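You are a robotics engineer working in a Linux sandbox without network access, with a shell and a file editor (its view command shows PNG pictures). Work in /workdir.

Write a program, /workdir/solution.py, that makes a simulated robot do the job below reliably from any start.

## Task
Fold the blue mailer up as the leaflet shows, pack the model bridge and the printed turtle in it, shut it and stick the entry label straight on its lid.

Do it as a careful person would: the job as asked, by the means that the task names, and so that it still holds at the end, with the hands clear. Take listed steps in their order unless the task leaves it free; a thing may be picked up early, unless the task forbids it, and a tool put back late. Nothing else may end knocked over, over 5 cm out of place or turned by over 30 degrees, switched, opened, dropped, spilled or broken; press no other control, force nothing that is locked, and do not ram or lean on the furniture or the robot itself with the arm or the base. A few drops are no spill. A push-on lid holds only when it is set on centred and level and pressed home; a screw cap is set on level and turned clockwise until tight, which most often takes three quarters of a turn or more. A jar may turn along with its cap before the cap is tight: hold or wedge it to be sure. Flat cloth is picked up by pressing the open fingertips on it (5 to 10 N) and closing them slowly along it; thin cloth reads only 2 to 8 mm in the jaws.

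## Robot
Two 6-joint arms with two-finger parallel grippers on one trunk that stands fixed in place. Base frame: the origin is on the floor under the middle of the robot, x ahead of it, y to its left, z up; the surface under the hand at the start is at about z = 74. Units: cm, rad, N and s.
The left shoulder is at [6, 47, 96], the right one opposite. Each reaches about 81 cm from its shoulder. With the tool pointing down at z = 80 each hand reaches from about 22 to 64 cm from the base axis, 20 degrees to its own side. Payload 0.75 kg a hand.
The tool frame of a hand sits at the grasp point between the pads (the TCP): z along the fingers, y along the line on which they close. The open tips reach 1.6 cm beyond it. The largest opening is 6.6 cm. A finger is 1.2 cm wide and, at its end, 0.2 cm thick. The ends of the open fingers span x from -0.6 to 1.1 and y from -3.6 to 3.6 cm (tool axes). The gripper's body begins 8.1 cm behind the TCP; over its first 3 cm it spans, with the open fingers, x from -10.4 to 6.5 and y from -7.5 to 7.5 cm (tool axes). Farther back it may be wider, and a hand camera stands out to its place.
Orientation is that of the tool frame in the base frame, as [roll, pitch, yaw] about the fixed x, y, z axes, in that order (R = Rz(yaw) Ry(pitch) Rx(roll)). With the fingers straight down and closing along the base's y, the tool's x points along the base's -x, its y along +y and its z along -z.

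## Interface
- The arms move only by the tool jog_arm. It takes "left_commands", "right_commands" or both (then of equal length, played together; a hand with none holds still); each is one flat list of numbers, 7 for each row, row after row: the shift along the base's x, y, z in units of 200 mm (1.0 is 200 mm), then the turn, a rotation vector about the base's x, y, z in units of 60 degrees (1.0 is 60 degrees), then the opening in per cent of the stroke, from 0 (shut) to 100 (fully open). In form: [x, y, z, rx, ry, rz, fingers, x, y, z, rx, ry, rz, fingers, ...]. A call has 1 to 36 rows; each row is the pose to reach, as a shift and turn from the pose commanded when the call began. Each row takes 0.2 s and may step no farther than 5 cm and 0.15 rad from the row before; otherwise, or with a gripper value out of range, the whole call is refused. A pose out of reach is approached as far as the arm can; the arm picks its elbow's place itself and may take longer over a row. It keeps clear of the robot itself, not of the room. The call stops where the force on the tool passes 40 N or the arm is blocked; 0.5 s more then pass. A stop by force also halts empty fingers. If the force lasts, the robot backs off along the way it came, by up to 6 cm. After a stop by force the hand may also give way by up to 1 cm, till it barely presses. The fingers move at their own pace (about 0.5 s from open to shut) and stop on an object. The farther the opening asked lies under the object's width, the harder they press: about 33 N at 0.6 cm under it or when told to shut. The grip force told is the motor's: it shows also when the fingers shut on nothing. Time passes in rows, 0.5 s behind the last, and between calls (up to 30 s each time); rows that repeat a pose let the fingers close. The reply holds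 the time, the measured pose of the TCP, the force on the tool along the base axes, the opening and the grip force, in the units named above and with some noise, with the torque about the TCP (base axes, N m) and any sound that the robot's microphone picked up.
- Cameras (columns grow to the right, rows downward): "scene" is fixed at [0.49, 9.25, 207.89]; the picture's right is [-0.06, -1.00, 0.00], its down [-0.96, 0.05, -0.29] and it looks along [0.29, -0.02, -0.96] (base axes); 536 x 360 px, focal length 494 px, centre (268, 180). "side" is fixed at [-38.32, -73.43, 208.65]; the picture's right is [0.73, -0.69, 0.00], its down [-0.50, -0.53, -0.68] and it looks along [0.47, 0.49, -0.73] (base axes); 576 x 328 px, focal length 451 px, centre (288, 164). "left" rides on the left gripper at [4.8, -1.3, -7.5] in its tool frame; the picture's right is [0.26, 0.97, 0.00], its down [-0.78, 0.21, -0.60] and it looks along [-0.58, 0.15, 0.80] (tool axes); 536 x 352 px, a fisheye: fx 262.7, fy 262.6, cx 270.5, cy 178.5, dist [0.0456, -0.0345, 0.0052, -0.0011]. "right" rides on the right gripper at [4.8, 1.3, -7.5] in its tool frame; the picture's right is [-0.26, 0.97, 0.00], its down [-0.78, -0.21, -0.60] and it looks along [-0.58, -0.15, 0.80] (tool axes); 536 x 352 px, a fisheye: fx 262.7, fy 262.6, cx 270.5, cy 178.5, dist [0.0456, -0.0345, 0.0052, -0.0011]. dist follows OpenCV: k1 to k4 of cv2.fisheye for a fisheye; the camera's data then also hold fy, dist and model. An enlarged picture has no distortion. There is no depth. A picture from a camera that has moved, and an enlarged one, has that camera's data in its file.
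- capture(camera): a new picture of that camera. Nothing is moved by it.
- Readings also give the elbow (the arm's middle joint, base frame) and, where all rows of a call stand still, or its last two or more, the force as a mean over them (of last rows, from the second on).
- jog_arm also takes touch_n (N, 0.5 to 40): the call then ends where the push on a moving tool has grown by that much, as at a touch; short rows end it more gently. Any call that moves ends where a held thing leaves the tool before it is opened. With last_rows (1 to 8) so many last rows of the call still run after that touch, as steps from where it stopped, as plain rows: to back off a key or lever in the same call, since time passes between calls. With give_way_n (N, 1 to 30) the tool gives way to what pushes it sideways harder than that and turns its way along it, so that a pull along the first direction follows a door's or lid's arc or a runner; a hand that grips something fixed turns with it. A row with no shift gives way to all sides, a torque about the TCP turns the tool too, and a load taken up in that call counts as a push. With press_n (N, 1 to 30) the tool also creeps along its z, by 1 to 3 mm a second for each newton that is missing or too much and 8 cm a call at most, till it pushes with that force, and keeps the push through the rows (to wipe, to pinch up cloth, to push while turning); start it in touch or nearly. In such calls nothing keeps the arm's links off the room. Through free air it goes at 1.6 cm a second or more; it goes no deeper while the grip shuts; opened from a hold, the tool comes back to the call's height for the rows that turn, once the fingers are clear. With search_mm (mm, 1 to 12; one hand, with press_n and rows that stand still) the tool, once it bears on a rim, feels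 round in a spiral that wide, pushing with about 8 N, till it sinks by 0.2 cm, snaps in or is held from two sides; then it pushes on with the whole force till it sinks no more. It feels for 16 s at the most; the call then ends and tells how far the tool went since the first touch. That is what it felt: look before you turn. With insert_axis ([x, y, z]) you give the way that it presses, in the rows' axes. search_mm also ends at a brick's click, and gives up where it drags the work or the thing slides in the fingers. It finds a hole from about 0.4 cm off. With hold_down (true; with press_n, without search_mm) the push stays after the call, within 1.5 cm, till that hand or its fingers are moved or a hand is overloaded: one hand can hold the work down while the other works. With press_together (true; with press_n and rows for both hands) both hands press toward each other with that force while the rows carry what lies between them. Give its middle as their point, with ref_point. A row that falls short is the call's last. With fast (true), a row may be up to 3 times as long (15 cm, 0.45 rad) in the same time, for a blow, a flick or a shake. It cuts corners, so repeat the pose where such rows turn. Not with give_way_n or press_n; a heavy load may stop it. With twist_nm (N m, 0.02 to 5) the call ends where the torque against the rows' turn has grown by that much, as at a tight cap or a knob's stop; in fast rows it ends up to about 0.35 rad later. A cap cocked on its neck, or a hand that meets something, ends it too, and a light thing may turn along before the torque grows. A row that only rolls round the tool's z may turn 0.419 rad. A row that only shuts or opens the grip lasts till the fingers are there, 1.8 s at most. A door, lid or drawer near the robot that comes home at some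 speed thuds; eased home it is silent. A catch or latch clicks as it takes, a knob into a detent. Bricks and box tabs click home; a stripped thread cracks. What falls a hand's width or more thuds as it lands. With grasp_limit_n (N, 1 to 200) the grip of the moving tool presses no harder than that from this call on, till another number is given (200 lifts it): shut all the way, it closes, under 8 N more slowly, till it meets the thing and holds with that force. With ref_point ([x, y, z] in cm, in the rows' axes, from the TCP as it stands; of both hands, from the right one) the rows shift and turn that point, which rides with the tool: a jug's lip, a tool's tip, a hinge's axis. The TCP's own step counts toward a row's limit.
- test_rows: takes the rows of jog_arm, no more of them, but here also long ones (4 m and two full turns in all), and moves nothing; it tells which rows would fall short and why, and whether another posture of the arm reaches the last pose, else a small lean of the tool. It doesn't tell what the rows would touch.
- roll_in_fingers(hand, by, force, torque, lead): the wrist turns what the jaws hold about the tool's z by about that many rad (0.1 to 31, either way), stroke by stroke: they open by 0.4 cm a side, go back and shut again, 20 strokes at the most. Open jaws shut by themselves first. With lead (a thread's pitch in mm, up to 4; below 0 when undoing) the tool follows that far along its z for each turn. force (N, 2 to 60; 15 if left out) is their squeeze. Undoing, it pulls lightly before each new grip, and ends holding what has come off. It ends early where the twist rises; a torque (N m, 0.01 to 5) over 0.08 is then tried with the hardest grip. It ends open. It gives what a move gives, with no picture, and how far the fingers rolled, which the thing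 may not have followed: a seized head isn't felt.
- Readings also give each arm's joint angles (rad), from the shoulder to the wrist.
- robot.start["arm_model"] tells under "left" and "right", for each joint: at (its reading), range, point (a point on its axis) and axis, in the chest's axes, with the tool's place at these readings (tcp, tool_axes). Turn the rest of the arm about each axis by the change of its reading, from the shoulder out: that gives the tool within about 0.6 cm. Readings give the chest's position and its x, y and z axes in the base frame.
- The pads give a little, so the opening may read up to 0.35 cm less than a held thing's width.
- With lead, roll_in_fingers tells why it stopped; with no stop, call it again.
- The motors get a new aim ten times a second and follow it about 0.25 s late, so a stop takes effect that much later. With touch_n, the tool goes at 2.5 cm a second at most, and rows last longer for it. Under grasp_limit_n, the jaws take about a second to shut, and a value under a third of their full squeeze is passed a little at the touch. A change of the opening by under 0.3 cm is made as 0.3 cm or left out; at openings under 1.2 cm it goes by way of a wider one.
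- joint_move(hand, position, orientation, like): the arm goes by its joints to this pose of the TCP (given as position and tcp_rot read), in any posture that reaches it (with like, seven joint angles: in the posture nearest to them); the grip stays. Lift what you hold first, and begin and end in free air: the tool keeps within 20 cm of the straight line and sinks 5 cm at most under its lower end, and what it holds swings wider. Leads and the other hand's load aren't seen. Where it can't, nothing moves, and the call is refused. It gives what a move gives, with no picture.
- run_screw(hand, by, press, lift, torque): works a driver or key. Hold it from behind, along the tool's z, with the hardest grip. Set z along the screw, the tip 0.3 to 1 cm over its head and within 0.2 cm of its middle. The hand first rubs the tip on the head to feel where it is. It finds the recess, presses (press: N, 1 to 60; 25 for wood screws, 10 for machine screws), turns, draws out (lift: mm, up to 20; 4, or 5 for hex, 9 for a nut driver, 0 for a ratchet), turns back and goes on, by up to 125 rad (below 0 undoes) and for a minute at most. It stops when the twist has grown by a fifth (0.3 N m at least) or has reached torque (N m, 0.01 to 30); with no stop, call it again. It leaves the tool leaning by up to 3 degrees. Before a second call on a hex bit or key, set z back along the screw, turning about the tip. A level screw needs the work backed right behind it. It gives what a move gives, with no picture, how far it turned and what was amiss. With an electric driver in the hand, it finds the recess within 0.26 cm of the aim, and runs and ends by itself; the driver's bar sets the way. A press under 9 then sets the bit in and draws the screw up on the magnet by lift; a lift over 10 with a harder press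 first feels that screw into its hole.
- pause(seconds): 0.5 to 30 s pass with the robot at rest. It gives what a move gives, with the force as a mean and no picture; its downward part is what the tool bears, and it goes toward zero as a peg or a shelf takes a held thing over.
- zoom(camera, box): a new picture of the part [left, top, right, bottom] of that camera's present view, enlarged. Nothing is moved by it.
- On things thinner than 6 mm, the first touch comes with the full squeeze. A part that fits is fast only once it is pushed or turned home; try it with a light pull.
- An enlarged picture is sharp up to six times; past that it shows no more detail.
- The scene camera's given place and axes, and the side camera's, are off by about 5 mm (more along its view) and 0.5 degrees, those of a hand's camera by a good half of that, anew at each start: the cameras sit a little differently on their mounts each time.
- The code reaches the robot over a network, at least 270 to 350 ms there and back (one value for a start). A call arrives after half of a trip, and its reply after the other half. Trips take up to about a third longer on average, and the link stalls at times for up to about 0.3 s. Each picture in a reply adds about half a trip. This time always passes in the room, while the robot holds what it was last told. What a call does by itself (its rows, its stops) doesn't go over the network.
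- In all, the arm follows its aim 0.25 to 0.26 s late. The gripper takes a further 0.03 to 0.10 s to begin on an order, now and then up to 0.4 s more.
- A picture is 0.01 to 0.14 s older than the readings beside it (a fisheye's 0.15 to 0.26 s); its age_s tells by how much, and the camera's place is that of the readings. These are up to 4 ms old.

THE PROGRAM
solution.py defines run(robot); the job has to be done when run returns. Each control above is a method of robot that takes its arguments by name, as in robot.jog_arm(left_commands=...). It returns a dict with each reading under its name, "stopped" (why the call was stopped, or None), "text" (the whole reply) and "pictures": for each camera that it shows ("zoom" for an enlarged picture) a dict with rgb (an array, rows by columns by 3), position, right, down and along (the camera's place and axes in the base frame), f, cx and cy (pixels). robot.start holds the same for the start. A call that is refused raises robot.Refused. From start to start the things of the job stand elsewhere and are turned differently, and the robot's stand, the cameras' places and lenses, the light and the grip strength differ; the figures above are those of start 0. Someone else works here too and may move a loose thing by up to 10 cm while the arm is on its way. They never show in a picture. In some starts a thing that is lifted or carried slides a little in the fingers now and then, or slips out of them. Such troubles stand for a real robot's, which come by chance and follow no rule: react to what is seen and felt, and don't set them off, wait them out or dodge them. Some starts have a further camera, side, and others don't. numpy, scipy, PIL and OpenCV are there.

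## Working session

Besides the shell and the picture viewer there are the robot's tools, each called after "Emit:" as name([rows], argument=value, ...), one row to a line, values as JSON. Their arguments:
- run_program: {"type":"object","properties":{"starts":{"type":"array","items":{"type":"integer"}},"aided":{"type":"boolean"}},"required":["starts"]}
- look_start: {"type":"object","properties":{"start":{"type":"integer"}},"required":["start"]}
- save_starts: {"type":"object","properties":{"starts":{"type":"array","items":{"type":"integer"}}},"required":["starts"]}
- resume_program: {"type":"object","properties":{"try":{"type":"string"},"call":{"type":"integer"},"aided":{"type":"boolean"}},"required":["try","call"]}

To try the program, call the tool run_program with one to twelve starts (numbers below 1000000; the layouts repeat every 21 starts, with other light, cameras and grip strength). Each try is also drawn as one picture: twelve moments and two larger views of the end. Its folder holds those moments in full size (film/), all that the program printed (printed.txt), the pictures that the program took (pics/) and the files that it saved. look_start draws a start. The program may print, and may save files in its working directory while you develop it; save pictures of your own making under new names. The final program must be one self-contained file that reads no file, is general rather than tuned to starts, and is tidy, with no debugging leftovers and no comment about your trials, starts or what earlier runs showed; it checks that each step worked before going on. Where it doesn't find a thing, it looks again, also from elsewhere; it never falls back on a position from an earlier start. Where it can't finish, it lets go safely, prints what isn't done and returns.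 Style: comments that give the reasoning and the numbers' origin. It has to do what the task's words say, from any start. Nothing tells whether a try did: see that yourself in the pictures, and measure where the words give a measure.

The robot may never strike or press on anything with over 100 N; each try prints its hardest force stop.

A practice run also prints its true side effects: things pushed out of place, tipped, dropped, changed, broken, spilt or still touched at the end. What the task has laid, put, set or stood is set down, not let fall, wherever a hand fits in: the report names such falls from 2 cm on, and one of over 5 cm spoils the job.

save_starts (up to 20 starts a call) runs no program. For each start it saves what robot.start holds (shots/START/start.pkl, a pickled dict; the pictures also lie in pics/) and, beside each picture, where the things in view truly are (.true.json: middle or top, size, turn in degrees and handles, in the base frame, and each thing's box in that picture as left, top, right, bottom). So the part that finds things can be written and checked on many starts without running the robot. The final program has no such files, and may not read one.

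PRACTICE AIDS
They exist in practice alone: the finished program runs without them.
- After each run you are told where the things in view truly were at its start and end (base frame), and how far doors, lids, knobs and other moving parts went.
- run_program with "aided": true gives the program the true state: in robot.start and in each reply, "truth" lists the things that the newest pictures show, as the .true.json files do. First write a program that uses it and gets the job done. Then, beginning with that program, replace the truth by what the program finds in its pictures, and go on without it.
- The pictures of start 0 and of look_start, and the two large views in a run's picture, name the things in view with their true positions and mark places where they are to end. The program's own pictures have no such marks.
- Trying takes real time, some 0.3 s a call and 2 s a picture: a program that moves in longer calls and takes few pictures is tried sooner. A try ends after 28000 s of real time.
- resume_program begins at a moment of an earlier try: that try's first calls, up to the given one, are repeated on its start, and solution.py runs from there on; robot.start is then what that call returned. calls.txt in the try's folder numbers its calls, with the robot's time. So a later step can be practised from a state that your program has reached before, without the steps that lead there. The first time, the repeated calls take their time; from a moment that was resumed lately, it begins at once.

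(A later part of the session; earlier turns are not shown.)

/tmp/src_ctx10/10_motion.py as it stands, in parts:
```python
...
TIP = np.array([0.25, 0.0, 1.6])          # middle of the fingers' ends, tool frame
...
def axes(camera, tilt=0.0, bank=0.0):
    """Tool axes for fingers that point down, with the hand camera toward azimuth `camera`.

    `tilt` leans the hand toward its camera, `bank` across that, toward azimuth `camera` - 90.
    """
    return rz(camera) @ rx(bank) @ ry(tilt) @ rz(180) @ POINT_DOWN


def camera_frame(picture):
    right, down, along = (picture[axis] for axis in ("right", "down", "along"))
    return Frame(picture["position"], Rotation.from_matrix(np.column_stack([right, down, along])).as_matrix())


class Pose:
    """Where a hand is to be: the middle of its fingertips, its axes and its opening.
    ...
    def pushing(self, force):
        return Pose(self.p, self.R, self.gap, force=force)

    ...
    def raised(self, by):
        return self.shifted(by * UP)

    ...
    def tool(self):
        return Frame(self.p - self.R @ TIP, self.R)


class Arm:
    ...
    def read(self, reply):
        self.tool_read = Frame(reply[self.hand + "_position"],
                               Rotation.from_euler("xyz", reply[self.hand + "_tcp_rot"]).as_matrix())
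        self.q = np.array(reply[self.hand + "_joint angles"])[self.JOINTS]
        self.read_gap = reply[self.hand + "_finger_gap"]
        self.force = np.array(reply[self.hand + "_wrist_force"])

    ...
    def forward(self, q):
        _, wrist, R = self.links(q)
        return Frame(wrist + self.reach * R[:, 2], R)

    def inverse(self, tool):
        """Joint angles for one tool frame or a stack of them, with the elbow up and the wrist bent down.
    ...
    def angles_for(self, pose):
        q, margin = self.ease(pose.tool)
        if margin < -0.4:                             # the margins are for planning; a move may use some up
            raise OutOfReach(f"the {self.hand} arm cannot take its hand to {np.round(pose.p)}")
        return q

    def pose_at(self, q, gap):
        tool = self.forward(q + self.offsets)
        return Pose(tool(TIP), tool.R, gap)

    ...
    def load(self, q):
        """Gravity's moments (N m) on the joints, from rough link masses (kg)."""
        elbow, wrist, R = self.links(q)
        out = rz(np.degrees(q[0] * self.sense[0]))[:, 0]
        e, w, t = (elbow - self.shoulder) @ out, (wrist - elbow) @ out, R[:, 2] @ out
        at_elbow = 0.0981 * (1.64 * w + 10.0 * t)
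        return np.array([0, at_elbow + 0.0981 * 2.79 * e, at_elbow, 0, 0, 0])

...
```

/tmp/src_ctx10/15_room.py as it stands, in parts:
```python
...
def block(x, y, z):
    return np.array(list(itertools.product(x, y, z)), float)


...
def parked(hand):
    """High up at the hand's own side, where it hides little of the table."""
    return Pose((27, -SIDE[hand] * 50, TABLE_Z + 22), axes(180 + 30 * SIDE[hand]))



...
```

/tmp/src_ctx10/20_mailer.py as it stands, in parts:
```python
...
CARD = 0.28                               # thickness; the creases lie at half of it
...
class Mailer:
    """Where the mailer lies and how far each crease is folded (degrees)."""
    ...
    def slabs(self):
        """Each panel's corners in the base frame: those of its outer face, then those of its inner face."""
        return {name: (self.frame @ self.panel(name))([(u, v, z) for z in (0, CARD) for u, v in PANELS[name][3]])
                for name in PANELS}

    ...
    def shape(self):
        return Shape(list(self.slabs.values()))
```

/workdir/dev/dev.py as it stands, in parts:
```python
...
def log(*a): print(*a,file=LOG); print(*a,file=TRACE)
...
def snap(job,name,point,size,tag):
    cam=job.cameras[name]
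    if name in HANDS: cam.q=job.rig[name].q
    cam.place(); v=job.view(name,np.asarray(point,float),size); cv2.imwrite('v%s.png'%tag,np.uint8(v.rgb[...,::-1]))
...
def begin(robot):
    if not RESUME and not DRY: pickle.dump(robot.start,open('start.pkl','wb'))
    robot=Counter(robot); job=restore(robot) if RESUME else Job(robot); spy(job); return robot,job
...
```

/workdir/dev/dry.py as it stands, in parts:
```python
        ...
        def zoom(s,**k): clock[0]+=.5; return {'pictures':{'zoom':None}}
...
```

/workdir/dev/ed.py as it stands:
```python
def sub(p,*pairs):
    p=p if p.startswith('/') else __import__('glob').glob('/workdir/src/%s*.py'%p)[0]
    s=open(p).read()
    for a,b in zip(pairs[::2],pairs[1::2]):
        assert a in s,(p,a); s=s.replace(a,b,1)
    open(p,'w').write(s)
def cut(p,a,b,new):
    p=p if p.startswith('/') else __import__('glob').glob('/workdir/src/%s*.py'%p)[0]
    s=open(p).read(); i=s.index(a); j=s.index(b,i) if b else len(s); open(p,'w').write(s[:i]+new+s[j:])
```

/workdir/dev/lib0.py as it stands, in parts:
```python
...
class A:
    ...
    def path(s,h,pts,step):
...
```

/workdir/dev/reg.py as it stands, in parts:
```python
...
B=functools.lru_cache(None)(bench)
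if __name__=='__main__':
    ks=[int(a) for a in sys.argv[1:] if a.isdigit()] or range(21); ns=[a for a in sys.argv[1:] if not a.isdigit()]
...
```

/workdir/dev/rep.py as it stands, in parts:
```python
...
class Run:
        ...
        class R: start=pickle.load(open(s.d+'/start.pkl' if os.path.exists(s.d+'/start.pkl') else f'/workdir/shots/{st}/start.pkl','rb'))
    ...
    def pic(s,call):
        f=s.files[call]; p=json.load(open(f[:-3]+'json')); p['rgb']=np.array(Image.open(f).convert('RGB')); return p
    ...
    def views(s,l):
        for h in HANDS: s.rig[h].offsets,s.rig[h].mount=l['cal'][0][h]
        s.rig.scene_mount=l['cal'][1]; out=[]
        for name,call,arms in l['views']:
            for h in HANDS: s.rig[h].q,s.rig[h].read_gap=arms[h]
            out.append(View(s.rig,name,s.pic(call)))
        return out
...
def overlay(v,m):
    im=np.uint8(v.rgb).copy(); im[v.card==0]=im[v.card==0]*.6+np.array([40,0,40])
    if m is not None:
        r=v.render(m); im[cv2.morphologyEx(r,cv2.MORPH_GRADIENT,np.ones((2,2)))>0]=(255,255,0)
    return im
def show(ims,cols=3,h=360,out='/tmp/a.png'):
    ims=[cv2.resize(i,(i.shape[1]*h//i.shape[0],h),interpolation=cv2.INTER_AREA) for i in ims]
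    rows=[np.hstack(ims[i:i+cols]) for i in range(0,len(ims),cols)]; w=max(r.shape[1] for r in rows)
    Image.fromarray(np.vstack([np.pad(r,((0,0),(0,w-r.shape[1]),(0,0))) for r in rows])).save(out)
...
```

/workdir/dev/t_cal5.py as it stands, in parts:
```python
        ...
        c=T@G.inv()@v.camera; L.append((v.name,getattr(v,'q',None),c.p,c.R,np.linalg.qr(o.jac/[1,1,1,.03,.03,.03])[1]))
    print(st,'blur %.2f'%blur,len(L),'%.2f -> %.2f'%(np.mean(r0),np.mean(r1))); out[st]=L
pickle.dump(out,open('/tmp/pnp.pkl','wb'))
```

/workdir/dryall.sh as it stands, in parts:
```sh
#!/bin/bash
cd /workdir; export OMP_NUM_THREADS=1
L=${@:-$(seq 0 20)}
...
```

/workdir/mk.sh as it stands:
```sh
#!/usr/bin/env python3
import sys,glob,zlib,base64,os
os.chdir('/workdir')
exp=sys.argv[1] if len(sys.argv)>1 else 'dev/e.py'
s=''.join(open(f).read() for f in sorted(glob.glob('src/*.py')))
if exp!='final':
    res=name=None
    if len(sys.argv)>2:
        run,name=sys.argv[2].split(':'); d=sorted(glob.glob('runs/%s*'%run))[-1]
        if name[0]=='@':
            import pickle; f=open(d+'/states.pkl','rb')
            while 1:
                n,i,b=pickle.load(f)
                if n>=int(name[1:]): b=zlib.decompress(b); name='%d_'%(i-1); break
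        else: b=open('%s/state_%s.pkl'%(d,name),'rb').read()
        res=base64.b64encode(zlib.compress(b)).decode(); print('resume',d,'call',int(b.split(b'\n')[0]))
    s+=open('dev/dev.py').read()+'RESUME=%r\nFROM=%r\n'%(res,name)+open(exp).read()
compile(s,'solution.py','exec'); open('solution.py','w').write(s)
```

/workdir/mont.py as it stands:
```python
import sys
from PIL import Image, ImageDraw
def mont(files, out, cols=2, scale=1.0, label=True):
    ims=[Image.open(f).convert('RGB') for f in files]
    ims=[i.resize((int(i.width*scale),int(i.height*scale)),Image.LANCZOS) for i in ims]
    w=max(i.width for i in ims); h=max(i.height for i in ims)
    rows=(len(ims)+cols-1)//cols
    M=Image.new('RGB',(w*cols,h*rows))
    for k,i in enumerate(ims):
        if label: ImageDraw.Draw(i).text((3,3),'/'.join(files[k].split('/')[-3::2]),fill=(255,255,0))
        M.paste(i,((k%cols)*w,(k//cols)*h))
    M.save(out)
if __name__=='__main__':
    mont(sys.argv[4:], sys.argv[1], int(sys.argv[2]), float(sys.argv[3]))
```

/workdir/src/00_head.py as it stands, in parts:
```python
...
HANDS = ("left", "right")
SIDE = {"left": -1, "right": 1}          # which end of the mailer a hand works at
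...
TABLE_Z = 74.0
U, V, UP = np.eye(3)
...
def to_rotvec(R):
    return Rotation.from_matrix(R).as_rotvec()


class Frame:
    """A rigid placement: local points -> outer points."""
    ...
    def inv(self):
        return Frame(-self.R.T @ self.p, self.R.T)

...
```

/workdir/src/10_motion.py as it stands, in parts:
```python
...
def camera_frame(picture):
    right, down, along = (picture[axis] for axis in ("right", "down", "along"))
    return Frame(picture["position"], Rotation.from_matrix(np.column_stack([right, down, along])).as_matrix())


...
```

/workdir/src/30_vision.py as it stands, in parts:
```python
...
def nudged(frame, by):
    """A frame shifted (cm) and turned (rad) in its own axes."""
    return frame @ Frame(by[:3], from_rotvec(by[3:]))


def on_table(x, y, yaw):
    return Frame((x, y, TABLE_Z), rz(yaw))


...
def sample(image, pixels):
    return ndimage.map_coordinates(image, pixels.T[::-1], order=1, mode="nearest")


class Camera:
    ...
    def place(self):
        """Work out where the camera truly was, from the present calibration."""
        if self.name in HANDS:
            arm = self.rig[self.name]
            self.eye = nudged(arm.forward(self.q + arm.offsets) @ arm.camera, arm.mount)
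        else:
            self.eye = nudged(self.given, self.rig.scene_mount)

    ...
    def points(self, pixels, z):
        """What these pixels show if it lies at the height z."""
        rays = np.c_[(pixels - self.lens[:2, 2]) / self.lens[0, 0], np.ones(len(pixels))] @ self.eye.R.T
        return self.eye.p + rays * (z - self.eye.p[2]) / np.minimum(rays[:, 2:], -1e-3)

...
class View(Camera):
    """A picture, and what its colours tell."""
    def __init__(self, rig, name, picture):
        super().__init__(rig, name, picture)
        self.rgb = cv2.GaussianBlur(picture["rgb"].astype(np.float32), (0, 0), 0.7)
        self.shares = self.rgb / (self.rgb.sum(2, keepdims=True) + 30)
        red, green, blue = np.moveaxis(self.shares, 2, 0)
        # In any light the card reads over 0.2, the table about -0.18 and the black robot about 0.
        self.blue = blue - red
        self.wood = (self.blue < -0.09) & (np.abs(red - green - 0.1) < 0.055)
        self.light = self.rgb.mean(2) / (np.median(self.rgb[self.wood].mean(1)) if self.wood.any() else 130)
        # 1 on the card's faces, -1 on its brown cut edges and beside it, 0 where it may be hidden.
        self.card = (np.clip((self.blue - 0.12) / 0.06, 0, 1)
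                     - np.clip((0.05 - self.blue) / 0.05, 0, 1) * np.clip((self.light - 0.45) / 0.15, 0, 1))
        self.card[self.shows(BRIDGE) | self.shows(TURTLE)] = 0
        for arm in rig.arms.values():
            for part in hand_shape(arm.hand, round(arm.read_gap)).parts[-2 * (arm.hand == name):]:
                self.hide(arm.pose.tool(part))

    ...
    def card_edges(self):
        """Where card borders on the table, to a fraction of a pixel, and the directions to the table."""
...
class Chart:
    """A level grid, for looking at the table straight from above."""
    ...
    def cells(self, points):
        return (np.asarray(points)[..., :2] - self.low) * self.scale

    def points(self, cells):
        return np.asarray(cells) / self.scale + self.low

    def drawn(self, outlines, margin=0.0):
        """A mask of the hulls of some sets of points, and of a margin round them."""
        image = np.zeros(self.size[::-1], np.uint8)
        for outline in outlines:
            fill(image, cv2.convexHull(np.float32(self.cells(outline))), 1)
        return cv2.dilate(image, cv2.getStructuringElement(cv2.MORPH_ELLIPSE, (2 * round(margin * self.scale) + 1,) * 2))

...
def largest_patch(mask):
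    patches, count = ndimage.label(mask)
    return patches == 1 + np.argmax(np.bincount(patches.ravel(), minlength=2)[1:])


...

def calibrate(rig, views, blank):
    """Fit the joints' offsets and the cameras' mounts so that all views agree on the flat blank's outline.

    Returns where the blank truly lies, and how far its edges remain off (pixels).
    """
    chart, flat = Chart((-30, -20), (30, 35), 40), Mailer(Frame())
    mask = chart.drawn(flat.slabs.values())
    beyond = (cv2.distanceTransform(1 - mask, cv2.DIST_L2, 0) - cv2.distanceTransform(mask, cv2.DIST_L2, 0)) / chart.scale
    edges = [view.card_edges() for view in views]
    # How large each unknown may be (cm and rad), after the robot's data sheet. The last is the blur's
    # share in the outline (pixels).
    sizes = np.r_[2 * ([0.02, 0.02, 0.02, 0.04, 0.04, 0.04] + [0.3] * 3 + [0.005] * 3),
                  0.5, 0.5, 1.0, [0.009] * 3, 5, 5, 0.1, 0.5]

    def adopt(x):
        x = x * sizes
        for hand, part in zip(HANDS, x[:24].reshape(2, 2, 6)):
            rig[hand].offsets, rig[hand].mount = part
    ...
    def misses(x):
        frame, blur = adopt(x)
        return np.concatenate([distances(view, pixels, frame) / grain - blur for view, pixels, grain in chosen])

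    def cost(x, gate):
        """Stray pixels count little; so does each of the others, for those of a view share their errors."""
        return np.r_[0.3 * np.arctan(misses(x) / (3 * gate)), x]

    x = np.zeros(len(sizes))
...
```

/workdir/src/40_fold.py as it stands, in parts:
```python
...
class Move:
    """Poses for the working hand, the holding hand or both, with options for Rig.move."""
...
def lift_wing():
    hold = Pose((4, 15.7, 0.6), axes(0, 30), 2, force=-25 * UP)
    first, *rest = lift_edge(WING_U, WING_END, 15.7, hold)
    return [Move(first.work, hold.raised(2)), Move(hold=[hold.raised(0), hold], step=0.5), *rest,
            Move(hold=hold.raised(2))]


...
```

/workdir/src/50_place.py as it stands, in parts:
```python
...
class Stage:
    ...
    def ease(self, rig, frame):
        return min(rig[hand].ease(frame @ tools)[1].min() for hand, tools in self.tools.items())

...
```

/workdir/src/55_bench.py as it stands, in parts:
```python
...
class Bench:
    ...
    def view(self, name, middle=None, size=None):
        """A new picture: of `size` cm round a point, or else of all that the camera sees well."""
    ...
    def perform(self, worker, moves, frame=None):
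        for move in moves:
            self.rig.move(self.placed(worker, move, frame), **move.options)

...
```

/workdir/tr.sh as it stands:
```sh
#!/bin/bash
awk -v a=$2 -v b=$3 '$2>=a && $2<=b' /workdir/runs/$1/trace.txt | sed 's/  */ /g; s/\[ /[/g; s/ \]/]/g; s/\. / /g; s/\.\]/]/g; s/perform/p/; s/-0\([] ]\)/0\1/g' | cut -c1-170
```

```bash
cd /workdir; ./tr.sh 083_start5 62 145 | grep -E "^ m.* 0.5\] e" | sed 's/ g1.[01]//g; s/ 0.5\]/]/g; s/ f / /' | cut -c1-120 | head -22; python3 - <<'E'
import pickle,zlib,io,os
os.environ['OMP_NUM_THREADS']='1'
exec(open('/workdir/dev/reg.py').read().replace("__name__=='__main__'","0"))
for run in ('083_start5','083_start3','083_start0','083_start11','083_start6','083_start4'):
    l=pickle.load(open(f'/workdir/runs/{run}/looks.pkl','rb')); c=l['cal']
    print(run,*[np.degrees(c[0][h][0]) for h in HANDS],*[c[0][h][1][:3] for h in HANDS],c[1][:3])
E
```

```text
 m 65 l [10.6 -7.7] e[0.3 0.3 -0.7] F[-1 -2 10] | r [-10.1 13.7] e[-0.1 -0.1 0.1] F[0 -1 21]
 m 67 l [17.1 6.2] e[0.4 1.3 -0.4] F[0 -5 -1] | r [-12.7 5.5] e[-0.1 0.2 0] F[1 8 18]
 m 78 l [-10.4 -7.6] e[0.3 0 -0.8] F[1 0 11] | r [-4.9 17.4] e[0 0 0.1] F[-2 8 25]
 m 79 l [2.1 -10.5] e[0.9 0.1 -0.6] F[-8 -2 3] | r [-12.9 10.4] e[0.5 -0.2 0] F[4 11 18]
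 m 88 l [-10.4 -7.8] e[0.1 -0.1 -0.6] F[-2 2 6] | r [5.1 22.7] e[0 0.1 -0.2] F[1 1 20]
 m 89 l [0.7 -11.7] e[1.5 0.1 -0.7] F[-5 0 -4] | r [-8 21.5] e[0.1 -0.1 -0.1] F[12 8 18]
 m 98 l [-18 -2.6] e[0 -0.3 -0.7] F[-1 1 7] | r [10 13.7] e[0 -0.1 0.1] F[6 3 23]
 m 99 l [-3.6 -10.7] e[1.4 -0.6 -0.6] F[-3 3 -4] | r [5.6 20.3] e[0.1 -0.3 0] F[10 -1 18]
 m 124 l [-17.9 -2.6] e[0.1 -0.2 -0.6] F[-2 2 9] g0.9 | r [10.1 13.7] e[-0.2 0.1 0] F[1 1 18]
 m 125 l [-8.1 -12] e[1.2 -1 -0.6] F[-2 4 -4] g0.9 | r [9.9 15] e[-0.1 0.6 0.1] F[12 -1 21]
 m 139 l [-17.9 -2.6] e[0 -0.1 -0.6] F[0 1 5] g0.9 | r [10.1 13.7] e[0.1 0.1 0.1] F[9 1 23]
 m 140 l [-11.1 -11] e[1 -1.2 -0.6] F[-3 4 -4] g0.9 | r [10 13.6] e[0.1 0.4 0] F[10 7 18]
083_start5 [-0.7 -0.2  0.5  0.2  0.7  1.7] [-0.3 -0.  -0.1  2.8 -1.1 -1.1] [-0.  -0.1 -0.1] [ 0.1 -0.1  0.1] [-0.1  0.1 -0.6]
083_start3 [ 0.5 -0.2  0.   0.6 -2.  -4.7] [-0.1 -0.5  0.6  0.2 -1.2  1.1] [ 0.1 -0.2  0.2] [-0.   0.1 -0.1] [-0.  -0.1 -0.6]
083_start0 [ 0.4 -0.   0.  -1.  -2.4 -0.5] [-0.6 -0.1 -0.   1.6 -2.2  4.4] [-0.1 -0.2  0.1] [-0.3  0.1  0.1] [ 0.  -0.1  0. ]
083_start11 [-0.2 -0.5  0.7 -0.9  0.3 -2.9] [-0.2  0.1 -0.2 -0.3  0.9  0.5] [ 0.  -0.  -0.2] [ 0.2 -0.3 -0. ] [-0.1  0.1 -0.7]
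083_start6 [-0.1 -0.4 -0.3  1.1 -1.1  2.6] [-0.4  0.   0.1 -0.2 -0.7  1.9] [ 0.   0.  -0.2] [0.  0.2 0. ] [-0.2 -0.2 -0.1]
083_start4 [ 1.   0.   0.3 -3.2  0.2  1.8] [ 1.1  0.2 -0.3 -1.7  0.1 -0.7] [-0.1 -0.1  0. ] [-0.2 -0.2  0.1] [-0.   0.1  0.3]
```

```bash
cd /workdir
grep -l -i "apex" dev/*.py; cat dev/rep.py | cut -c1-220; python3 - <<'E'
import cv2,glob,numpy as np
ims=[]
for run in ('083_start5','083_start3','083_start0'):
    fs=sorted(glob.glob(f'/workdir/runs/{run}/pics/*zoom.png'))
    fs=[f for f in fs[:24] if cv2.imread(f).shape[0]>400]
    print(len(fs),cv2.imread(fs[0]).shape)
    a=np.array([cv2.imread(f) for f in fs[:8]]); ims.append(np.hstack([a[0],a.max(0)])[150:400])
cv2.imwrite('/tmp/m.png',np.vstack(ims))
E
```

```text
import sys,pickle,glob,json,os,numpy as np,time
from PIL import Image
exec(''.join(open(f).read() for f in sorted(glob.glob('/workdir/src/*.py'))))
np.set_printoptions(suppress=True,precision=2,linewidth=200)
def ab(n): return 'lid' if n=='lid' else ''.join(w[0] for w in n.split())
class Run:
    def __init__(s,name):
        s.d=sorted(glob.glob('/workdir/runs/%s'%name))[-1]; st=int(s.d.split('start')[1]); s.looks=[]
        class R: start=pickle.load(open(s.d+'/start.pkl' if os.path.exists(s.d+'/start.pkl') else f'/workdir/shots/{st}/start.pkl','rb'))
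        s.rig=Rig(R); z=[int(l.split()[0]) for l in open(s.d+'/calls.txt') if 'zoom' in l]
        s.files=dict(zip(z[::-1],sorted(glob.glob(s.d+'/pics/*zoom.png'),key=lambda f:-int(f.split('/')[-1].split('_')[0]))))
        with open(s.d+'/looks.pkl','rb') as f:
            while 1:
                try: s.looks.append(pickle.load(f))
                except EOFError: break
    def pic(s,call):
        f=s.files[call]; p=json.load(open(f[:-3]+'json')); p['rgb']=np.array(Image.open(f).convert('RGB')); return p
    def at(s,call): return min(s.looks,key=lambda l:abs(l['views'][-1][1]-call))
    def views(s,l):
        for h in HANDS: s.rig[h].offsets,s.rig[h].mount=l['cal'][0][h]
        s.rig.scene_mount=l['cal'][1]; out=[]
        for name,call,arms in l['views']:
            for h in HANDS: s.rig[h].q,s.rig[h].read_gap=arms[h]
            out.append(View(s.rig,name,s.pic(call)))
        return out
def M(t): return Mailer(on_table(*t[0]),t[1])
def overlay(v,m):
    im=np.uint8(v.rgb).copy(); im[v.card==0]=im[v.card==0]*.6+np.array([40,0,40])
    if m is not None:
        r=v.render(m); im[cv2.morphologyEx(r,cv2.MORPH_GRADIENT,np.ones((2,2)))>0]=(255,255,0)
    return im
def show(ims,cols=3,h=360,out='/tmp/a.png'):
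    ims=[cv2.resize(i,(i.shape[1]*h//i.shape[0],h),interpolation=cv2.INTER_AREA) for i in ims]
    rows=[np.hstack(ims[i:i+cols]) for i in range(0,len(ims),cols)]; w=max(r.shape[1] for r in rows)
    Image.fromarray(np.vstack([np.pad(r,((0,0),(0,w-r.shape[1]),(0,0))) for r in rows])).save(out)
def tr(l): return {n:l['truth']['blue mailer '+n]['now'] for n in PANELS if 'blue mailer '+n in l['truth']}
if __name__=='__main__':
    ims=[]
    for a in sys.argv[1:]:
        n,cs=a.split(':'); r=Run(n)
        for c in cs.split(','):
            l=r.at(int(c)); vs=r.views(l); print([(v[0],v[1]) for v in l['views']],' '.join('%s=%.0f/%s'%(ab(k),v,'%.0f'%tr(l)[k] if k in tr(l) else '') for k,v in l['fit'][1].items() if abs(v)>3))
            ims+=[overlay(v,M(l['fit'])) for v in vs]+[np.zeros((360,2,3),np.uint8)]*(3-len(vs))
    show(ims)
17 (536, 536, 3)
20 (536, 536, 3)
18 (536, 536, 3)
```

View /tmp/m.png

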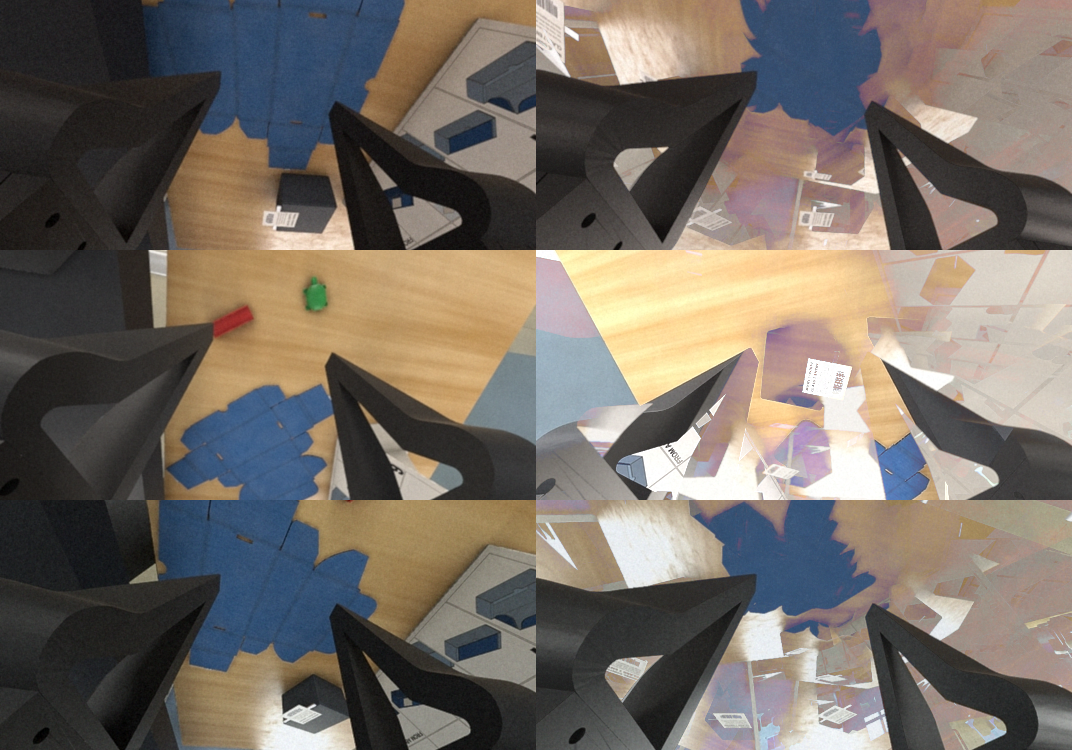

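```bash
cd /workdir; cat > /tmp/e.py <<'E'
exec(open('/workdir/dev/ed.py').read())
sub('30','def calibrate(rig','''FINGER_CORNERS = np.array([(0.85, -3.35, 1.6), (0.85, 3.35, 1.6)])      # of the open fingers' ends, tool frame


def finger_corners(views):
    """Where a hand's camera shows them: the farthest points of what is grey and dark in all its views."""
    camera = copy.copy(views[0])
    camera.eye = camera.rig[camera.name].camera
    beside = np.sort([np.maximum(np.ptp(view.rgb, axis=2) / view.level, view.light - 0.45) for view in views], axis=0)[-2]
    found = []
    for corner in FINGER_CORNERS:
        expected, root = camera.pixels([corner, corner * (1, 1.2, 0)])
        pixels = expected + block(*2 * [np.arange(-20, 20, 0.25)], [0])[:, :2]
        finger = pixels[largest_patch(sample(beside, pixels).reshape(160, 160) < 0.25).ravel()]
        found.append(finger[np.argsort(finger @ (root - expected))[:30]].mean(0))
    return np.array(found)


def calibrate(rig''','''        self.light = self.rgb.mean(2) / (np.median(self.rgb[self.wood].mean(1)) if self.wood.any() else 130)
''','''        self.level = np.median(self.rgb[self.wood].mean(1)) if self.wood.any() else 130
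        self.light = self.rgb.mean(2) / self.level
''')
E
python3 /tmp/e.py; cat > dev/cal.py <<'E'
exec(open('/workdir/dev/rep.py').read().replace("__name__=='__main__'","0"))
def cal_views(name):
    r=Run(name); l=r.looks[0]; end=l['views'][0][1]; vs=[]
    for c in sorted(r.files):
        if c>=end: break
        p=r.pic(c); nm='scene' if p['position'][2]>150 else None
        if nm: vs=[]
        else:
            # which hand: by the camera's given mount
            nm=p.get('camera') or p.get('of') or ('left' if abs(p['f']-r.fl)<1e-6 else 'right') if len(vs)>1 else 'left'
            if len(vs)==1: r.fl=p['f']
            a=r.rig[nm]; a.q=a.inverse(camera_frame(p)@a.camera.inv())[0]; a.read_gap=6.6
        for h in HANDS:
            if h!=nm: r.rig[h].q=r.rig[h].angles_for(parked(h))
        vs.append(View(r.rig,nm,p))
    return r,l,vs
RUNS=[os.path.basename(d) for d in sorted(glob.glob('/workdir/runs/077_*')+glob.glob('/workdir/runs/083_*'))]
if __name__=='__main__':
  ims=[]
  for name in RUNS:
    r,l,vs=cal_views(name); o=[]
    for h in HANDS:
        own=[v for v in vs if v.name==h]; px=finger_corners(own); c=copy.copy(own[0]); c.eye=r.rig[h].camera
        rays=np.c_[(px-c.lens[:2,2])/c.lens[0,0],[1,1]]@c.eye.R.T; P=c.eye.p+rays*(1.6-c.eye.p[2])/rays[:,2:]
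        o+=[len(own),P[:,:2].ravel()]
        for p in px:
            im=cv2.getRectSubPix(np.max([v.rgb for v in own],0),(21,21),tuple(map(float,p))); im=cv2.resize(np.uint8(im),(84,84),interpolation=cv2.INTER_CUBIC); im[41:43,41:43]=(255,0,0); ims.append(im)
    print(name,*o)
  show(ims,12,84)
E
OMP_NUM_THREADS=1 python3 dev/cal.py
```

```text
<string>:907: RuntimeWarning: Mean of empty slice.
numpy/_core/_methods.py:136: RuntimeWarning: invalid value encountered in divide
  ret = um.true_divide(
bash: 14086 Segmentation fault         OMP_NUM_THREADS=1 python3 dev/cal.py
```

View /tmp/a.png

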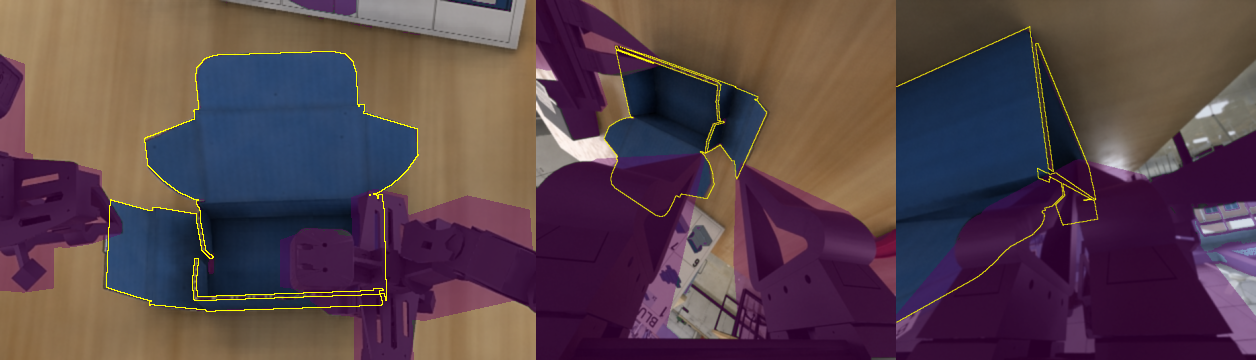

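```bash
cd /workdir; cat runs/083_start5/pics/004_zoom.json | tr -d ' \n' | cut -c1-400; echo; sed -i "s/^            nm=p.get.*/            nm=min(HANDS,key=lambda h:0) if 0 else ('left' if sum(v.name=='left' for v in vs)==len(vs)-1 and islft(p) else 'right')/" dev/cal.py; sed -i "s/^def cal_views/def islft(p):\n    g=p['rgb'].astype(float); s=lambda x,y: np.ptp(g[y-2:y+3,x-2:x+3].mean((0,1)))+max(0,g[y-2:y+3,x-2:x+3].mean()-80)\n    return sum(s(x,y)-s(536-x,y) for x,y in((190,236),(160,240),(130,245)))<0\ndef cal_views/" dev/cal.py; cat > /tmp/t.py <<'E'
exec(open('/workdir/dev/cal.py').read().replace("if __name__=='__main__':\n  ims","if 0:\n  ims"))
ims=[]
for name in RUNS:
    r,l,vs=cal_views(name); print(name,''.join(v.name[0] for v in vs),end=' ')
    for h in HANDS:
        own=[v for v in vs if v.name==h]
        b=np.sort([np.maximum(np.ptp(view.rgb, axis=2) / view.level, view.light - 0.45) for view in own], axis=0)[-2]
        ims.append(np.uint8(np.clip(b[200:290,180:360]*400,0,255))[...,None].repeat(3,2))
show(ims,6,90)
E
OMP_NUM_THREADS=1 python3 /tmp/t.py
```

```text
{"position":[11.84,27.98,174.11],"right":[-0.7237,-0.6901,0.0],"down":[-0.6681,0.7006,-0.2505],"along":[0.1728,-0.1813,-0.9681],"f":327.8,"cx":268.0,"cy":180.0,"age_s":0.101}

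077_start1 sllllllllrrrrrrrr 077_start13 slllllllllrrrrrrrr 077_start2 slllllllrrrrrrrr 077_start5 sllllllllrrrrrrrrr 077_start7 slllllllllrrrrrrrrr 077_start9 slllllllllrrrrrrrr 083_start0 slllllllllrrrrrrrrr 083_start11 sllllllllrrrrrrrr 083_start3 sllllllllrrrrrrrrr 083_start4 sllllllllrrrrrrrrr 083_start5 sllllllllrrrrrrrrr 083_start6 slllllllllrrrrrrrrr 
```

View /tmp/a.png

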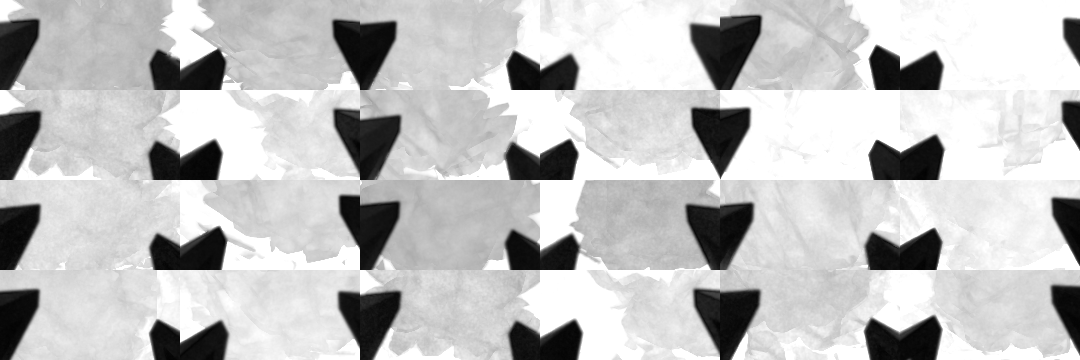

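```bash
cd /workdir; cat > /tmp/e.py <<'E'
exec(open('/workdir/dev/ed.py').read())
sub('30','corner * (1, 1.2, 0)','corner * (0, 1.25, 1)','''        finger = pixels[largest_patch(sample(beside, pixels).reshape(160, 160) < 0.25).ravel()]
''','''        values = sample(beside, pixels).reshape(160, 160)
        finger = pixels[largest_patch(values < np.percentile(values, 65) / 2).ravel()]
''')
E
python3 /tmp/e.py; OMP_NUM_THREADS=1 python3 dev/cal.py; for d in runs/077_* runs/083_*; do echo -n "${d#runs/} "; sed 's/  */ /g; s/\[ /[/g; s/ \]/]/g; s/\. / /g; s/\.\]/]/g' $d/trace.txt | grep -oE "[lr] \[-?(10.8 15.7|19 -2.6) 0.4\] e\[[^]]*\] F\[[^]]*\]" | awk '{printf "%s:%s,%s ",$1,$7,$10}' | tr -d ']' | cut -c1-100; echo; done | grep .
```

```text
077_start1 8 [ 0.78 -3.35  0.74  3.52] 8 [ 0.69 -3.22  0.71  3.34]
077_start13 9 [ 0.63 -3.49  0.62  3.33] 8 [ 0.5  -3.84  0.55  3.18]
077_start2 7 [ 0.98 -3.26  0.97  3.31] 8 [ 0.59 -3.53  0.61  3.87]
077_start5 8 [ 0.69 -3.29  0.62  3.43] 9 [ 0.66 -3.5   0.7   3.35]
077_start7 9 [ 0.48 -3.24  0.52  3.27] 9 [ 0.82 -3.73  0.84  3.27]
077_start9 9 [ 0.74 -3.78  0.75  3.49] 8 [ 0.94 -3.24  1.    3.86]
083_start0 9 [ 0.55 -3.26  0.53  3.61] 9 [ 0.84 -3.13  0.88  3.69]
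083_start11 8 [ 0.67 -3.28  0.66  3.24] 8 [ 0.44 -3.8   0.53  2.96]
083_start3 8 [ 0.53 -3.64  0.51  3.28] 9 [ 0.81 -3.46  0.84  3.29]
083_start4 8 [ 0.74 -3.36  0.71  3.46] 9 [ 0.52 -3.13  0.52  3.65]
083_start5 8 [ 0.69 -3.3   0.62  3.44] 9 [ 0.65 -3.5   0.69  3.35]
083_start6 9 [ 0.71 -3.3   0.68  3.15] 9 [ 0.93 -3.38  0.95  3.28]
077_start1 l:0,9 r:0,14 
077_start13 l:-0,4 r:-0.1,3 
077_start2 l:-0,4 l:-0,6 r:-0.2,3 
077_start5 
077_start7 r:0.1,11 r:-0,4 
077_start9 l:-0.3,5 r:-0.1,4 
083_start0 l:0.1,6 r:-0,12 l:-0,5 
083_start11 l:0.2,14 r:0,15 r:0.1,15 l:0.1,14 
083_start3 
083_start4 l:0,5 r:0.1,13 l:-0,11 
083_start5 l:-0.3,3 l:-0.3,2 l:-0.3,2 l:-0.4,2 l:0,3 l:-0,2 l:-0.1,2 l:-0.1,2 l:-0.3,2 l:-0.1,2 l:-0.3,3 l:-0.2
083_start6 l:0.3,16 r:0,9 l:0.3,19 
```

```bash
cd /workdir; cat > /tmp/e.py <<'E'
exec(open('/workdir/dev/ed.py').read())
sub('30','[(0.85, -3.35, 1.6), (0.85, 3.35, 1.6)]','[(0.7, -3.4, 1.6), (0.7, 3.4, 1.6)]','''        return np.r_[0.3 * np.arctan(misses(x) / (3 * gate)), x]
''','''        outline = 0.3 * np.arctan(misses(x) / (3 * gate))
        fingers = [view.pixels(view.tool(FINGER_CORNERS)) - pixels for view, pixels in corners]
        return np.r_[outline, FW * np.ravel(fingers), x]
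''','''    # How large each unknown''','''    corners = [(own[0], finger_corners(own)) for own in ([view for view in views if view.name == hand] for hand in HANDS)]
    # How large each unknown''','''            self.eye = nudged(arm.forward(self.q + arm.offsets) @ arm.camera, arm.mount)
''','''            self.tool = arm.forward(self.q + arm.offsets)
            self.eye = nudged(self.tool @ arm.camera, arm.mount)
''','def calibrate(rig','FW=1\ndef calibrate(rig')
E
python3 /tmp/e.py; cat > /tmp/t.py <<'E'
exec(open('/workdir/dev/cal.py').read().replace("if __name__=='__main__':\n  ims","if 0:\n  ims"))
chart, flat = Chart((-30, -20), (30, 35), 40), Mailer(Frame()); mask = chart.drawn(flat.slabs.values())
beyond = (cv2.distanceTransform(1 - mask, cv2.DIST_L2, 0) - cv2.distanceTransform(mask, cv2.DIST_L2, 0)) / chart.scale
name=sys.argv[1]; r,l,vs=cal_views(name); ims=[]
P={h:[r.rig[h].ease(Pose((x,-SIDE[h]*y,74),axes(-90*SIDE[h],5)).tool)[0] for x,y in((47,22),(28,28))] for h in HANDS}
for FW in (0,1):
    F,miss=calibrate(r.rig,vs,on_table(*l['fit'][0])); print(FW,F.p[:2],'%.1f miss %.2f'%(F.yaw,miss),*[r.rig[h].pose_at(q,0).p-r.rig[h].forward(q)(TIP) for h in HANDS for q in P[h]])
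for v in vs[1:]:
    px,out=v.card_edges(); eye=v.eye
    d=lambda px: sample(beyond, chart.cells(F.inv()(v.points(px, TABLE_Z + CARD))))
    g=np.linalg.norm(v.points(px + out, TABLE_Z) - v.points(px, TABLE_Z), axis=1); k=(np.abs(d(px))<.7)&(g<.5)&(d(px+out)-d(px)>.6*g); px,g=px[k],g[k]; m0=np.median(np.abs(d(px)/g))
    def f(x): v.eye=nudged(eye,x[:6]*[1,1,1,.03,.03,.03]); return np.r_[np.arctan(d(px)/g-x[6]),x]
    x=least_squares(f,np.zeros(7),lambda x:approx_fprime(x,f,.01)).x; m1=np.median(np.abs(f(x))); tip=v.tool(TIP)
    print(v.name[0],len(px),'%.2f %.2f'%(m0,m1),v.eye(eye.inv()(tip))-tip,'blur %.2f'%x[6]); v.eye=eye
    if v.name=='left': ims.append(overlay(v,Mailer(F))[60:400,80:460])
show(ims,4,280)
E
OMP_NUM_THREADS=1 python3 /tmp/t.py 083_start5
```

```text
0 [38.16 15.49] 102.0 miss 0.29 [-0.23  0.69 -0.02] [-0.32  0.58 -0.01] [0.25 0.73 0.16] [0.35 0.51 0.1 ]
1 [38.07 15.55] 102.2 miss 0.31 [-0.28  0.7  -0.04] [-0.37  0.61 -0.02] [0.23 0.8  0.12] [0.35 0.56 0.07]
l 778 0.52 0.18 [-0.08  0.07 -0.02] blur -0.41
l 671 0.64 0.18 [ 0.07 -0.1   0.05] blur -0.47
l 755 0.54 0.21 [ 0.06  0.02 -0.05] blur -0.53
l 890 0.50 0.25 [-0.07  0.   -0.1 ] blur -0.50
l 652 0.64 0.18 [-0.1   0.03 -0.03] blur -0.47
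l 461 0.48 0.16 [-0.13 -0.06 -0.1 ] blur -0.54
l 498 0.62 0.19 [-0.05  0.   -0.03] blur -0.56
l 565 0.56 0.16 [-0.07 -0.03 -0.02] blur -0.55
r 493 0.58 0.13 [-0.1  -0.1  -0.02] blur -0.37
r 460 0.41 0.12 [-0.09 -0.01 -0.01] blur -0.37
r 304 0.46 0.14 [-0.03 -0.    0.02] blur -0.41
r 336 0.45 0.19 [-0.15  0.09  0.07] blur -0.24
r 673 0.64 0.19 [-0.05 -0.1  -0.07] blur -0.32
r 402 0.63 0.13 [-0.06 -0.05 -0.04] blur -0.48
r 629 0.45 0.16 [-0.07 -0.13 -0.1 ] blur -0.39
r 560 0.46 0.15 [-0.04 -0.01 -0.06] blur -0.37
r 740 0.60 0.17 [-0.09 -0.1  -0.05] blur -0.27
```

```bash
cd /workdir; cat >> dev/dev.py <<'E'
@functools.lru_cache(None)
def _sdf():
    chart, flat = Chart((-30, -20), (30, 35), 40), Mailer(Frame()); mask = chart.drawn(flat.slabs.values())
    return chart,(cv2.distanceTransform(1 - mask, cv2.DIST_L2, 0) - cv2.distanceTransform(mask, cv2.DIST_L2, 0)) / chart.scale
def tiperr(v,F):
    chart,beyond=_sdf(); px,out=v.card_edges(); eye=v.eye; d=lambda px: sample(beyond, chart.cells(F.inv()(v.points(px, TABLE_Z + CARD))))
    g=np.linalg.norm(v.points(px + out, TABLE_Z) - v.points(px, TABLE_Z), axis=1); k=(np.abs(d(px))<1.5)&(g<.5)&(d(px+out)-d(px)>.6*g); px,g=px[k],g[k]
    def f(x): v.eye=nudged(eye,x*[1,1,1,.05,.05,.05]); return np.r_[np.arctan((d(px)/g+.45)/2)*2,x]
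    x=least_squares(f,np.zeros(6),lambda x:approx_fprime(x,f,.01)).x; m1=np.median(np.abs(f(x))); tip=v.tool(TIP)
    return 'n%d m%.2f true-believed %s rot %s'%(len(px),m1,np.round(F.R.T@(v.eye(eye.inv()(tip))-tip),2).tolist(),np.degrees(F.R.T@to_rotvec(v.eye.R@eye.R.T)))
E
cat > dev/x.py <<'E'
def run(robot):
    robot,job=begin(robot); rig=job.rig; F=job.mailer.frame
    def see(h,t): log('  S',t,tiperr(job.view(h),F))
    M=lift_wing()
    see('left','air'); see('right','air')
    job.perform('left',M[1:2]); see('right','press')
    job.perform('left',M[2:3]); see('left','touch'); snap(job,'left',F((-12.5,15.7,0)),6,'a')
    p=M[2].work[0]
    for f in (8,15):
        job.perform('left',[Move([p.raised(.5),p,p.pushing(-f*UP)],step=.5)]); see('left','down%d'%f)
    job.perform('left',[Move([p.raised(.5),p,p.pushing(-6*UP),M[2].work[1].pushing((-5,0,-6))],step=.5)]); see('left','push5'); snap(job,'left',F((-12.5,15.7,0)),6,'b')
    job.perform('left',[Move([M[2].work[1].pushing((-12,0,-5))],step=.5)]); see('left','push12'); snap(job,'left',F((-12.5,15.7,0)),6,'c')
    p=Pose((17,-1,.5),axes(20,20),1)
    job.perform('left',[Move([M[2].work[0].raised(3),p.raised(2)],swing=True)]); see('left','air')
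    for f in (0,8,19,30):
        job.perform('left',[Move([p.pushing(-f*UP)],step=.5)]); see('left','down%d'%f)
E
./mk.sh dev/x.py 083_start5:@229
```

```text
resume runs/083_start5 call 229
```

Emit:
resume_program(try="083_start5", call=229)

```text
start 5: the program ran to its end; ended at 483 s after 27 calls; force stops 0; side effects: cp box lid is still touched; cp box left inner is still touched; picture: runs/085_start5/film.png
truly, at the start (base frame, cm): blue mailer middle [38.4, 15.2, 74.1], turned 102.0 degrees; model bridge middle [47.6, 39.3, 74.9], turned 4.0 degrees; blue mailer inside top [38.0, 15.1, 74.3], turned 102.0 degrees; printed turtle middle [21.9, 32.7, 74.8], turned -99.0 degrees; entry label middle [43.3, -12.6, 81.5], turned -79.0 degrees; blue mailer left lid wing middle [25.8, 2.6, 74.1], turned to 0.0 degrees (shut 90.0, open 0.0); blue mailer left back ear middle [33.3, 3.4, 74.1], turned to 0.0 degrees (shut 90.0, open 0.0); blue mailer right inner wall middle [34.7, 32.8, 74.1], turned to -0.0 degrees (shut 90.0, open 0.0); blue mailer right wall top middle [35.3, 29.7, 74.1], turned to -0.0 degrees (shut 90.0, open 0.0); blue mailer left wall top middle [41.4, 0.6, 74.1], turned to -0.0 degrees (shut 90.0, open 0.0); blue mailer left outer wall middle [40.7, 3.7, 74.1], turned to -0.0 degrees (shut 90.0, open 0.0); blue mailer left inner wall middle [42.0, -2.4, 74.1], turned to -0.0 degrees (shut 90.0, open 0.0); blue mailer lid middle [23.8, 12.1, 74.1], turned to -0.0 degrees (shut 90.0, open 0.0); blue mailer right outer wall middle [36.0, 26.6, 74.1], turned to -0.0 degrees (shut 90.0, open 0.0); blue mailer back wall middle [31.0, 13.6, 74.1], turned to -0.0 degrees (shut 90.0, open 0.0); blue mailer tuck flap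 middle [17.0, 10.7, 74.1], turned to -0.0 degrees (shut 90.0, open 0.0)
truly, at the end (base frame, cm): blue mailer middle [28.6, 14.8, 74.2], turned -110.0 degrees; model bridge middle [54.6, 45.7, 74.9], turned -2.0 degrees; blue mailer inside top [28.9, 14.7, 74.3], turned -110.0 degrees; printed turtle middle [46.7, 49.4, 74.8], turned -6.0 degrees; entry label middle [43.3, -12.6, 81.5], turned -79.0 degrees; blue mailer left inner wall middle [34.7, 31.7, 74.1], turned to 0.1 degrees (shut 90.0, open 0.0); blue mailer left wall top middle [33.7, 28.8, 74.1], turned to -0.1 degrees (shut 90.0, open 0.0); blue mailer lid middle [42.5, 9.7, 74.1], turned to 0.0 degrees (shut 90.0, open 0.0); blue mailer right lid wing middle [39.1, 0.6, 74.2], turned to 0.2 degrees (shut 90.0, open 0.0); blue mailer left outer wall middle [32.6, 25.8, 74.2], turned to -0.0 degrees (shut 90.0, open 0.0); blue mailer tuck flap middle [49.0, 7.3, 74.2], turned to 0.1 degrees (shut 90.0, open 0.0); blue mailer left front ear middle [25.3, 27.2, 74.2], turned to 0.0 degrees (shut 90.0, open 0.0); blue mailer back wall middle [35.6, 12.2, 74.2], turned to -0.0 degrees (shut 90.0, open 0.0); blue mailer right back ear middle [31.9, 2.4, 74.2], turned to 0.1 degrees (shut 90.0, open 0.0); blue mailer left back ear middle [39.1, 22.1, 74.2], turned to 0.1 degrees (shut 90.0, open 0.0); blue mailer left lid wing middle [45.8, 18.9, 74.2], turned to 0.5 degrees (shut 90.0, open 0.0)
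truly, parts that move: blue mailer left lid wing turns from 90 (shut) to 0 (open) degrees: 0 at the start, 0 to 0.5 on the way, 0.5 at the end; blue mailer left back ear turns from 90 (shut) to 0 (open) degrees: 0 at the start, 0 to 0.1 on the way, 0.1 at the end; blue mailer right inner wall turns from 90 (shut) to 0 (open) degrees: -0 at the start, -0 to -0 on the way, 0 at the end; blue mailer right wall top turns from 90 (shut) to 0 (open) degrees: -0 at the start, -0 to -0 on the way, -0 at the end; blue mailer left wall top turns from 90 (shut) to 0 (open) degrees: -0 at the start, -0.1 to -0 on the way, -0.1 at the end; blue mailer left outer wall turns from 90 (shut) to 0 (open) degrees: -0 at the start, -0 to -0 on the way, -0 at the end; blue mailer left inner wall turns from 90 (shut) to 0 (open) degrees: -0 at the start, -0 to 0.1 on the way, 0.1 at the end; blue mailer lid turns from 90 (shut) to 0 (open) degrees: -0 at the start, -0 to -0 on the way, 0 at the end
```

```bash
cd /workdir; cat runs/085_start5/trace.txt | cut -d'|' -f1 | sed 's/  */ /g'; tail -3 runs/085_start5/printed.txt; cd runs/085_start5; python3 ../../mont.py /tmp/m.png 3 0.6 va.png vb.png vc.png
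```

```text
 S air n450 m0.32 true-believed [0.06, -0.03, -0.01] rot [-0.4 0. -0.1]
 S air n569 m0.63 true-believed [-0.03, 0.07, -0.01] rot [ 0. -0.3 -0.6]
 m 232 f r [ 4. 15.7 0.6] e[-0.3 0.1 0. ] F[ 3 0 27] g2.0
 S press n584 m0.72 true-believed [-0.01, 0.0, -0.04] rot [ 0.3 -0.3 -0.6]
 m 234 f l [-10.8 15.7 0.4] e[ 0.4 -0.4 -0.3] F[-2 -6 2] g3.4 
 S touch n450 m0.33 true-believed [0.04, -0.11, 0.0] rot [-0.7 -0.3 0.2]
 m 237 f l [-11.7 15.7 0.4] e[-0.2 -0.5 -0.8] F[ 0 -2 2] g3.4 
 S down8 n462 m0.31 true-believed [0.03, -0.09, -0.0] rot [-0.8 -0.3 0.3]
 m 239 f l [-11.7 15.7 0.4] e[-0.2 -0.6 -0.8] F[-1 2 11] g3.4 
 S down15 n464 m0.34 true-believed [0.02, -0.09, -0.0] rot [-1.1 -0.4 0.3]
 m 241 f l [-10.8 15.7 0.4] e[ 0.1 -0.5 -0.6] F[-4 -7 1] g3.4 
 S push5 n461 m0.29 true-believed [0.02, -0.1, -0.0] rot [-0.9 -0.4 0.4]
 m 244 f l [-10.8 15.7 0.4] e[ 0.3 -0.4 -0.6] F[-12 -7 2] g3.5 
 S push12 n462 m0.28 true-believed [0.01, -0.09, -0.04] rot [-0.8 -0.4 0.3]
 m 247 f l [-17. -1. 2.5] e[-0.3 0.3 0.1] F[ 0 5 -5] g0.9 
 S air n510 m0.20 true-believed [-0.17, -0.01, -0.08] rot [-0.2 -0.2 -0.1]
 m 249 f l [-17. -1. 0.5] e[-0.4 0.3 0.1] F[0 0 2] g0.9 
 S down0 n491 m0.18 true-believed [-0.2, -0.02, -0.02] rot [-0.7 -0.5 -0.4]
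 m 251 f l [-17. -1. 0.5] e[-0.4 0.2 -0.1] F[0 2 2] g0.9 
 S down8 n486 m0.17 true-believed [-0.18, -0.01, -0.02] rot [-0.7 -0.7 -0.5]
 m 253 f l [-17. -1. 0.5] e[-0.4 -0.2 -0.4] F[0 1 3] g0.9 
 S down19 n472 m0.17 true-believed [-0.17, 0.03, 0.02] rot [-0.5 -0.5 -0.4]
 m 255 f l [-17. -1. 0.5] e[-0.5 -0.4 -0.6] F[0 5 8] g1.0 
 S down30 n464 m0.17 true-believed [-0.18, -0.01, -0.0] rot [-0.8 -0.7 -0.6]
```

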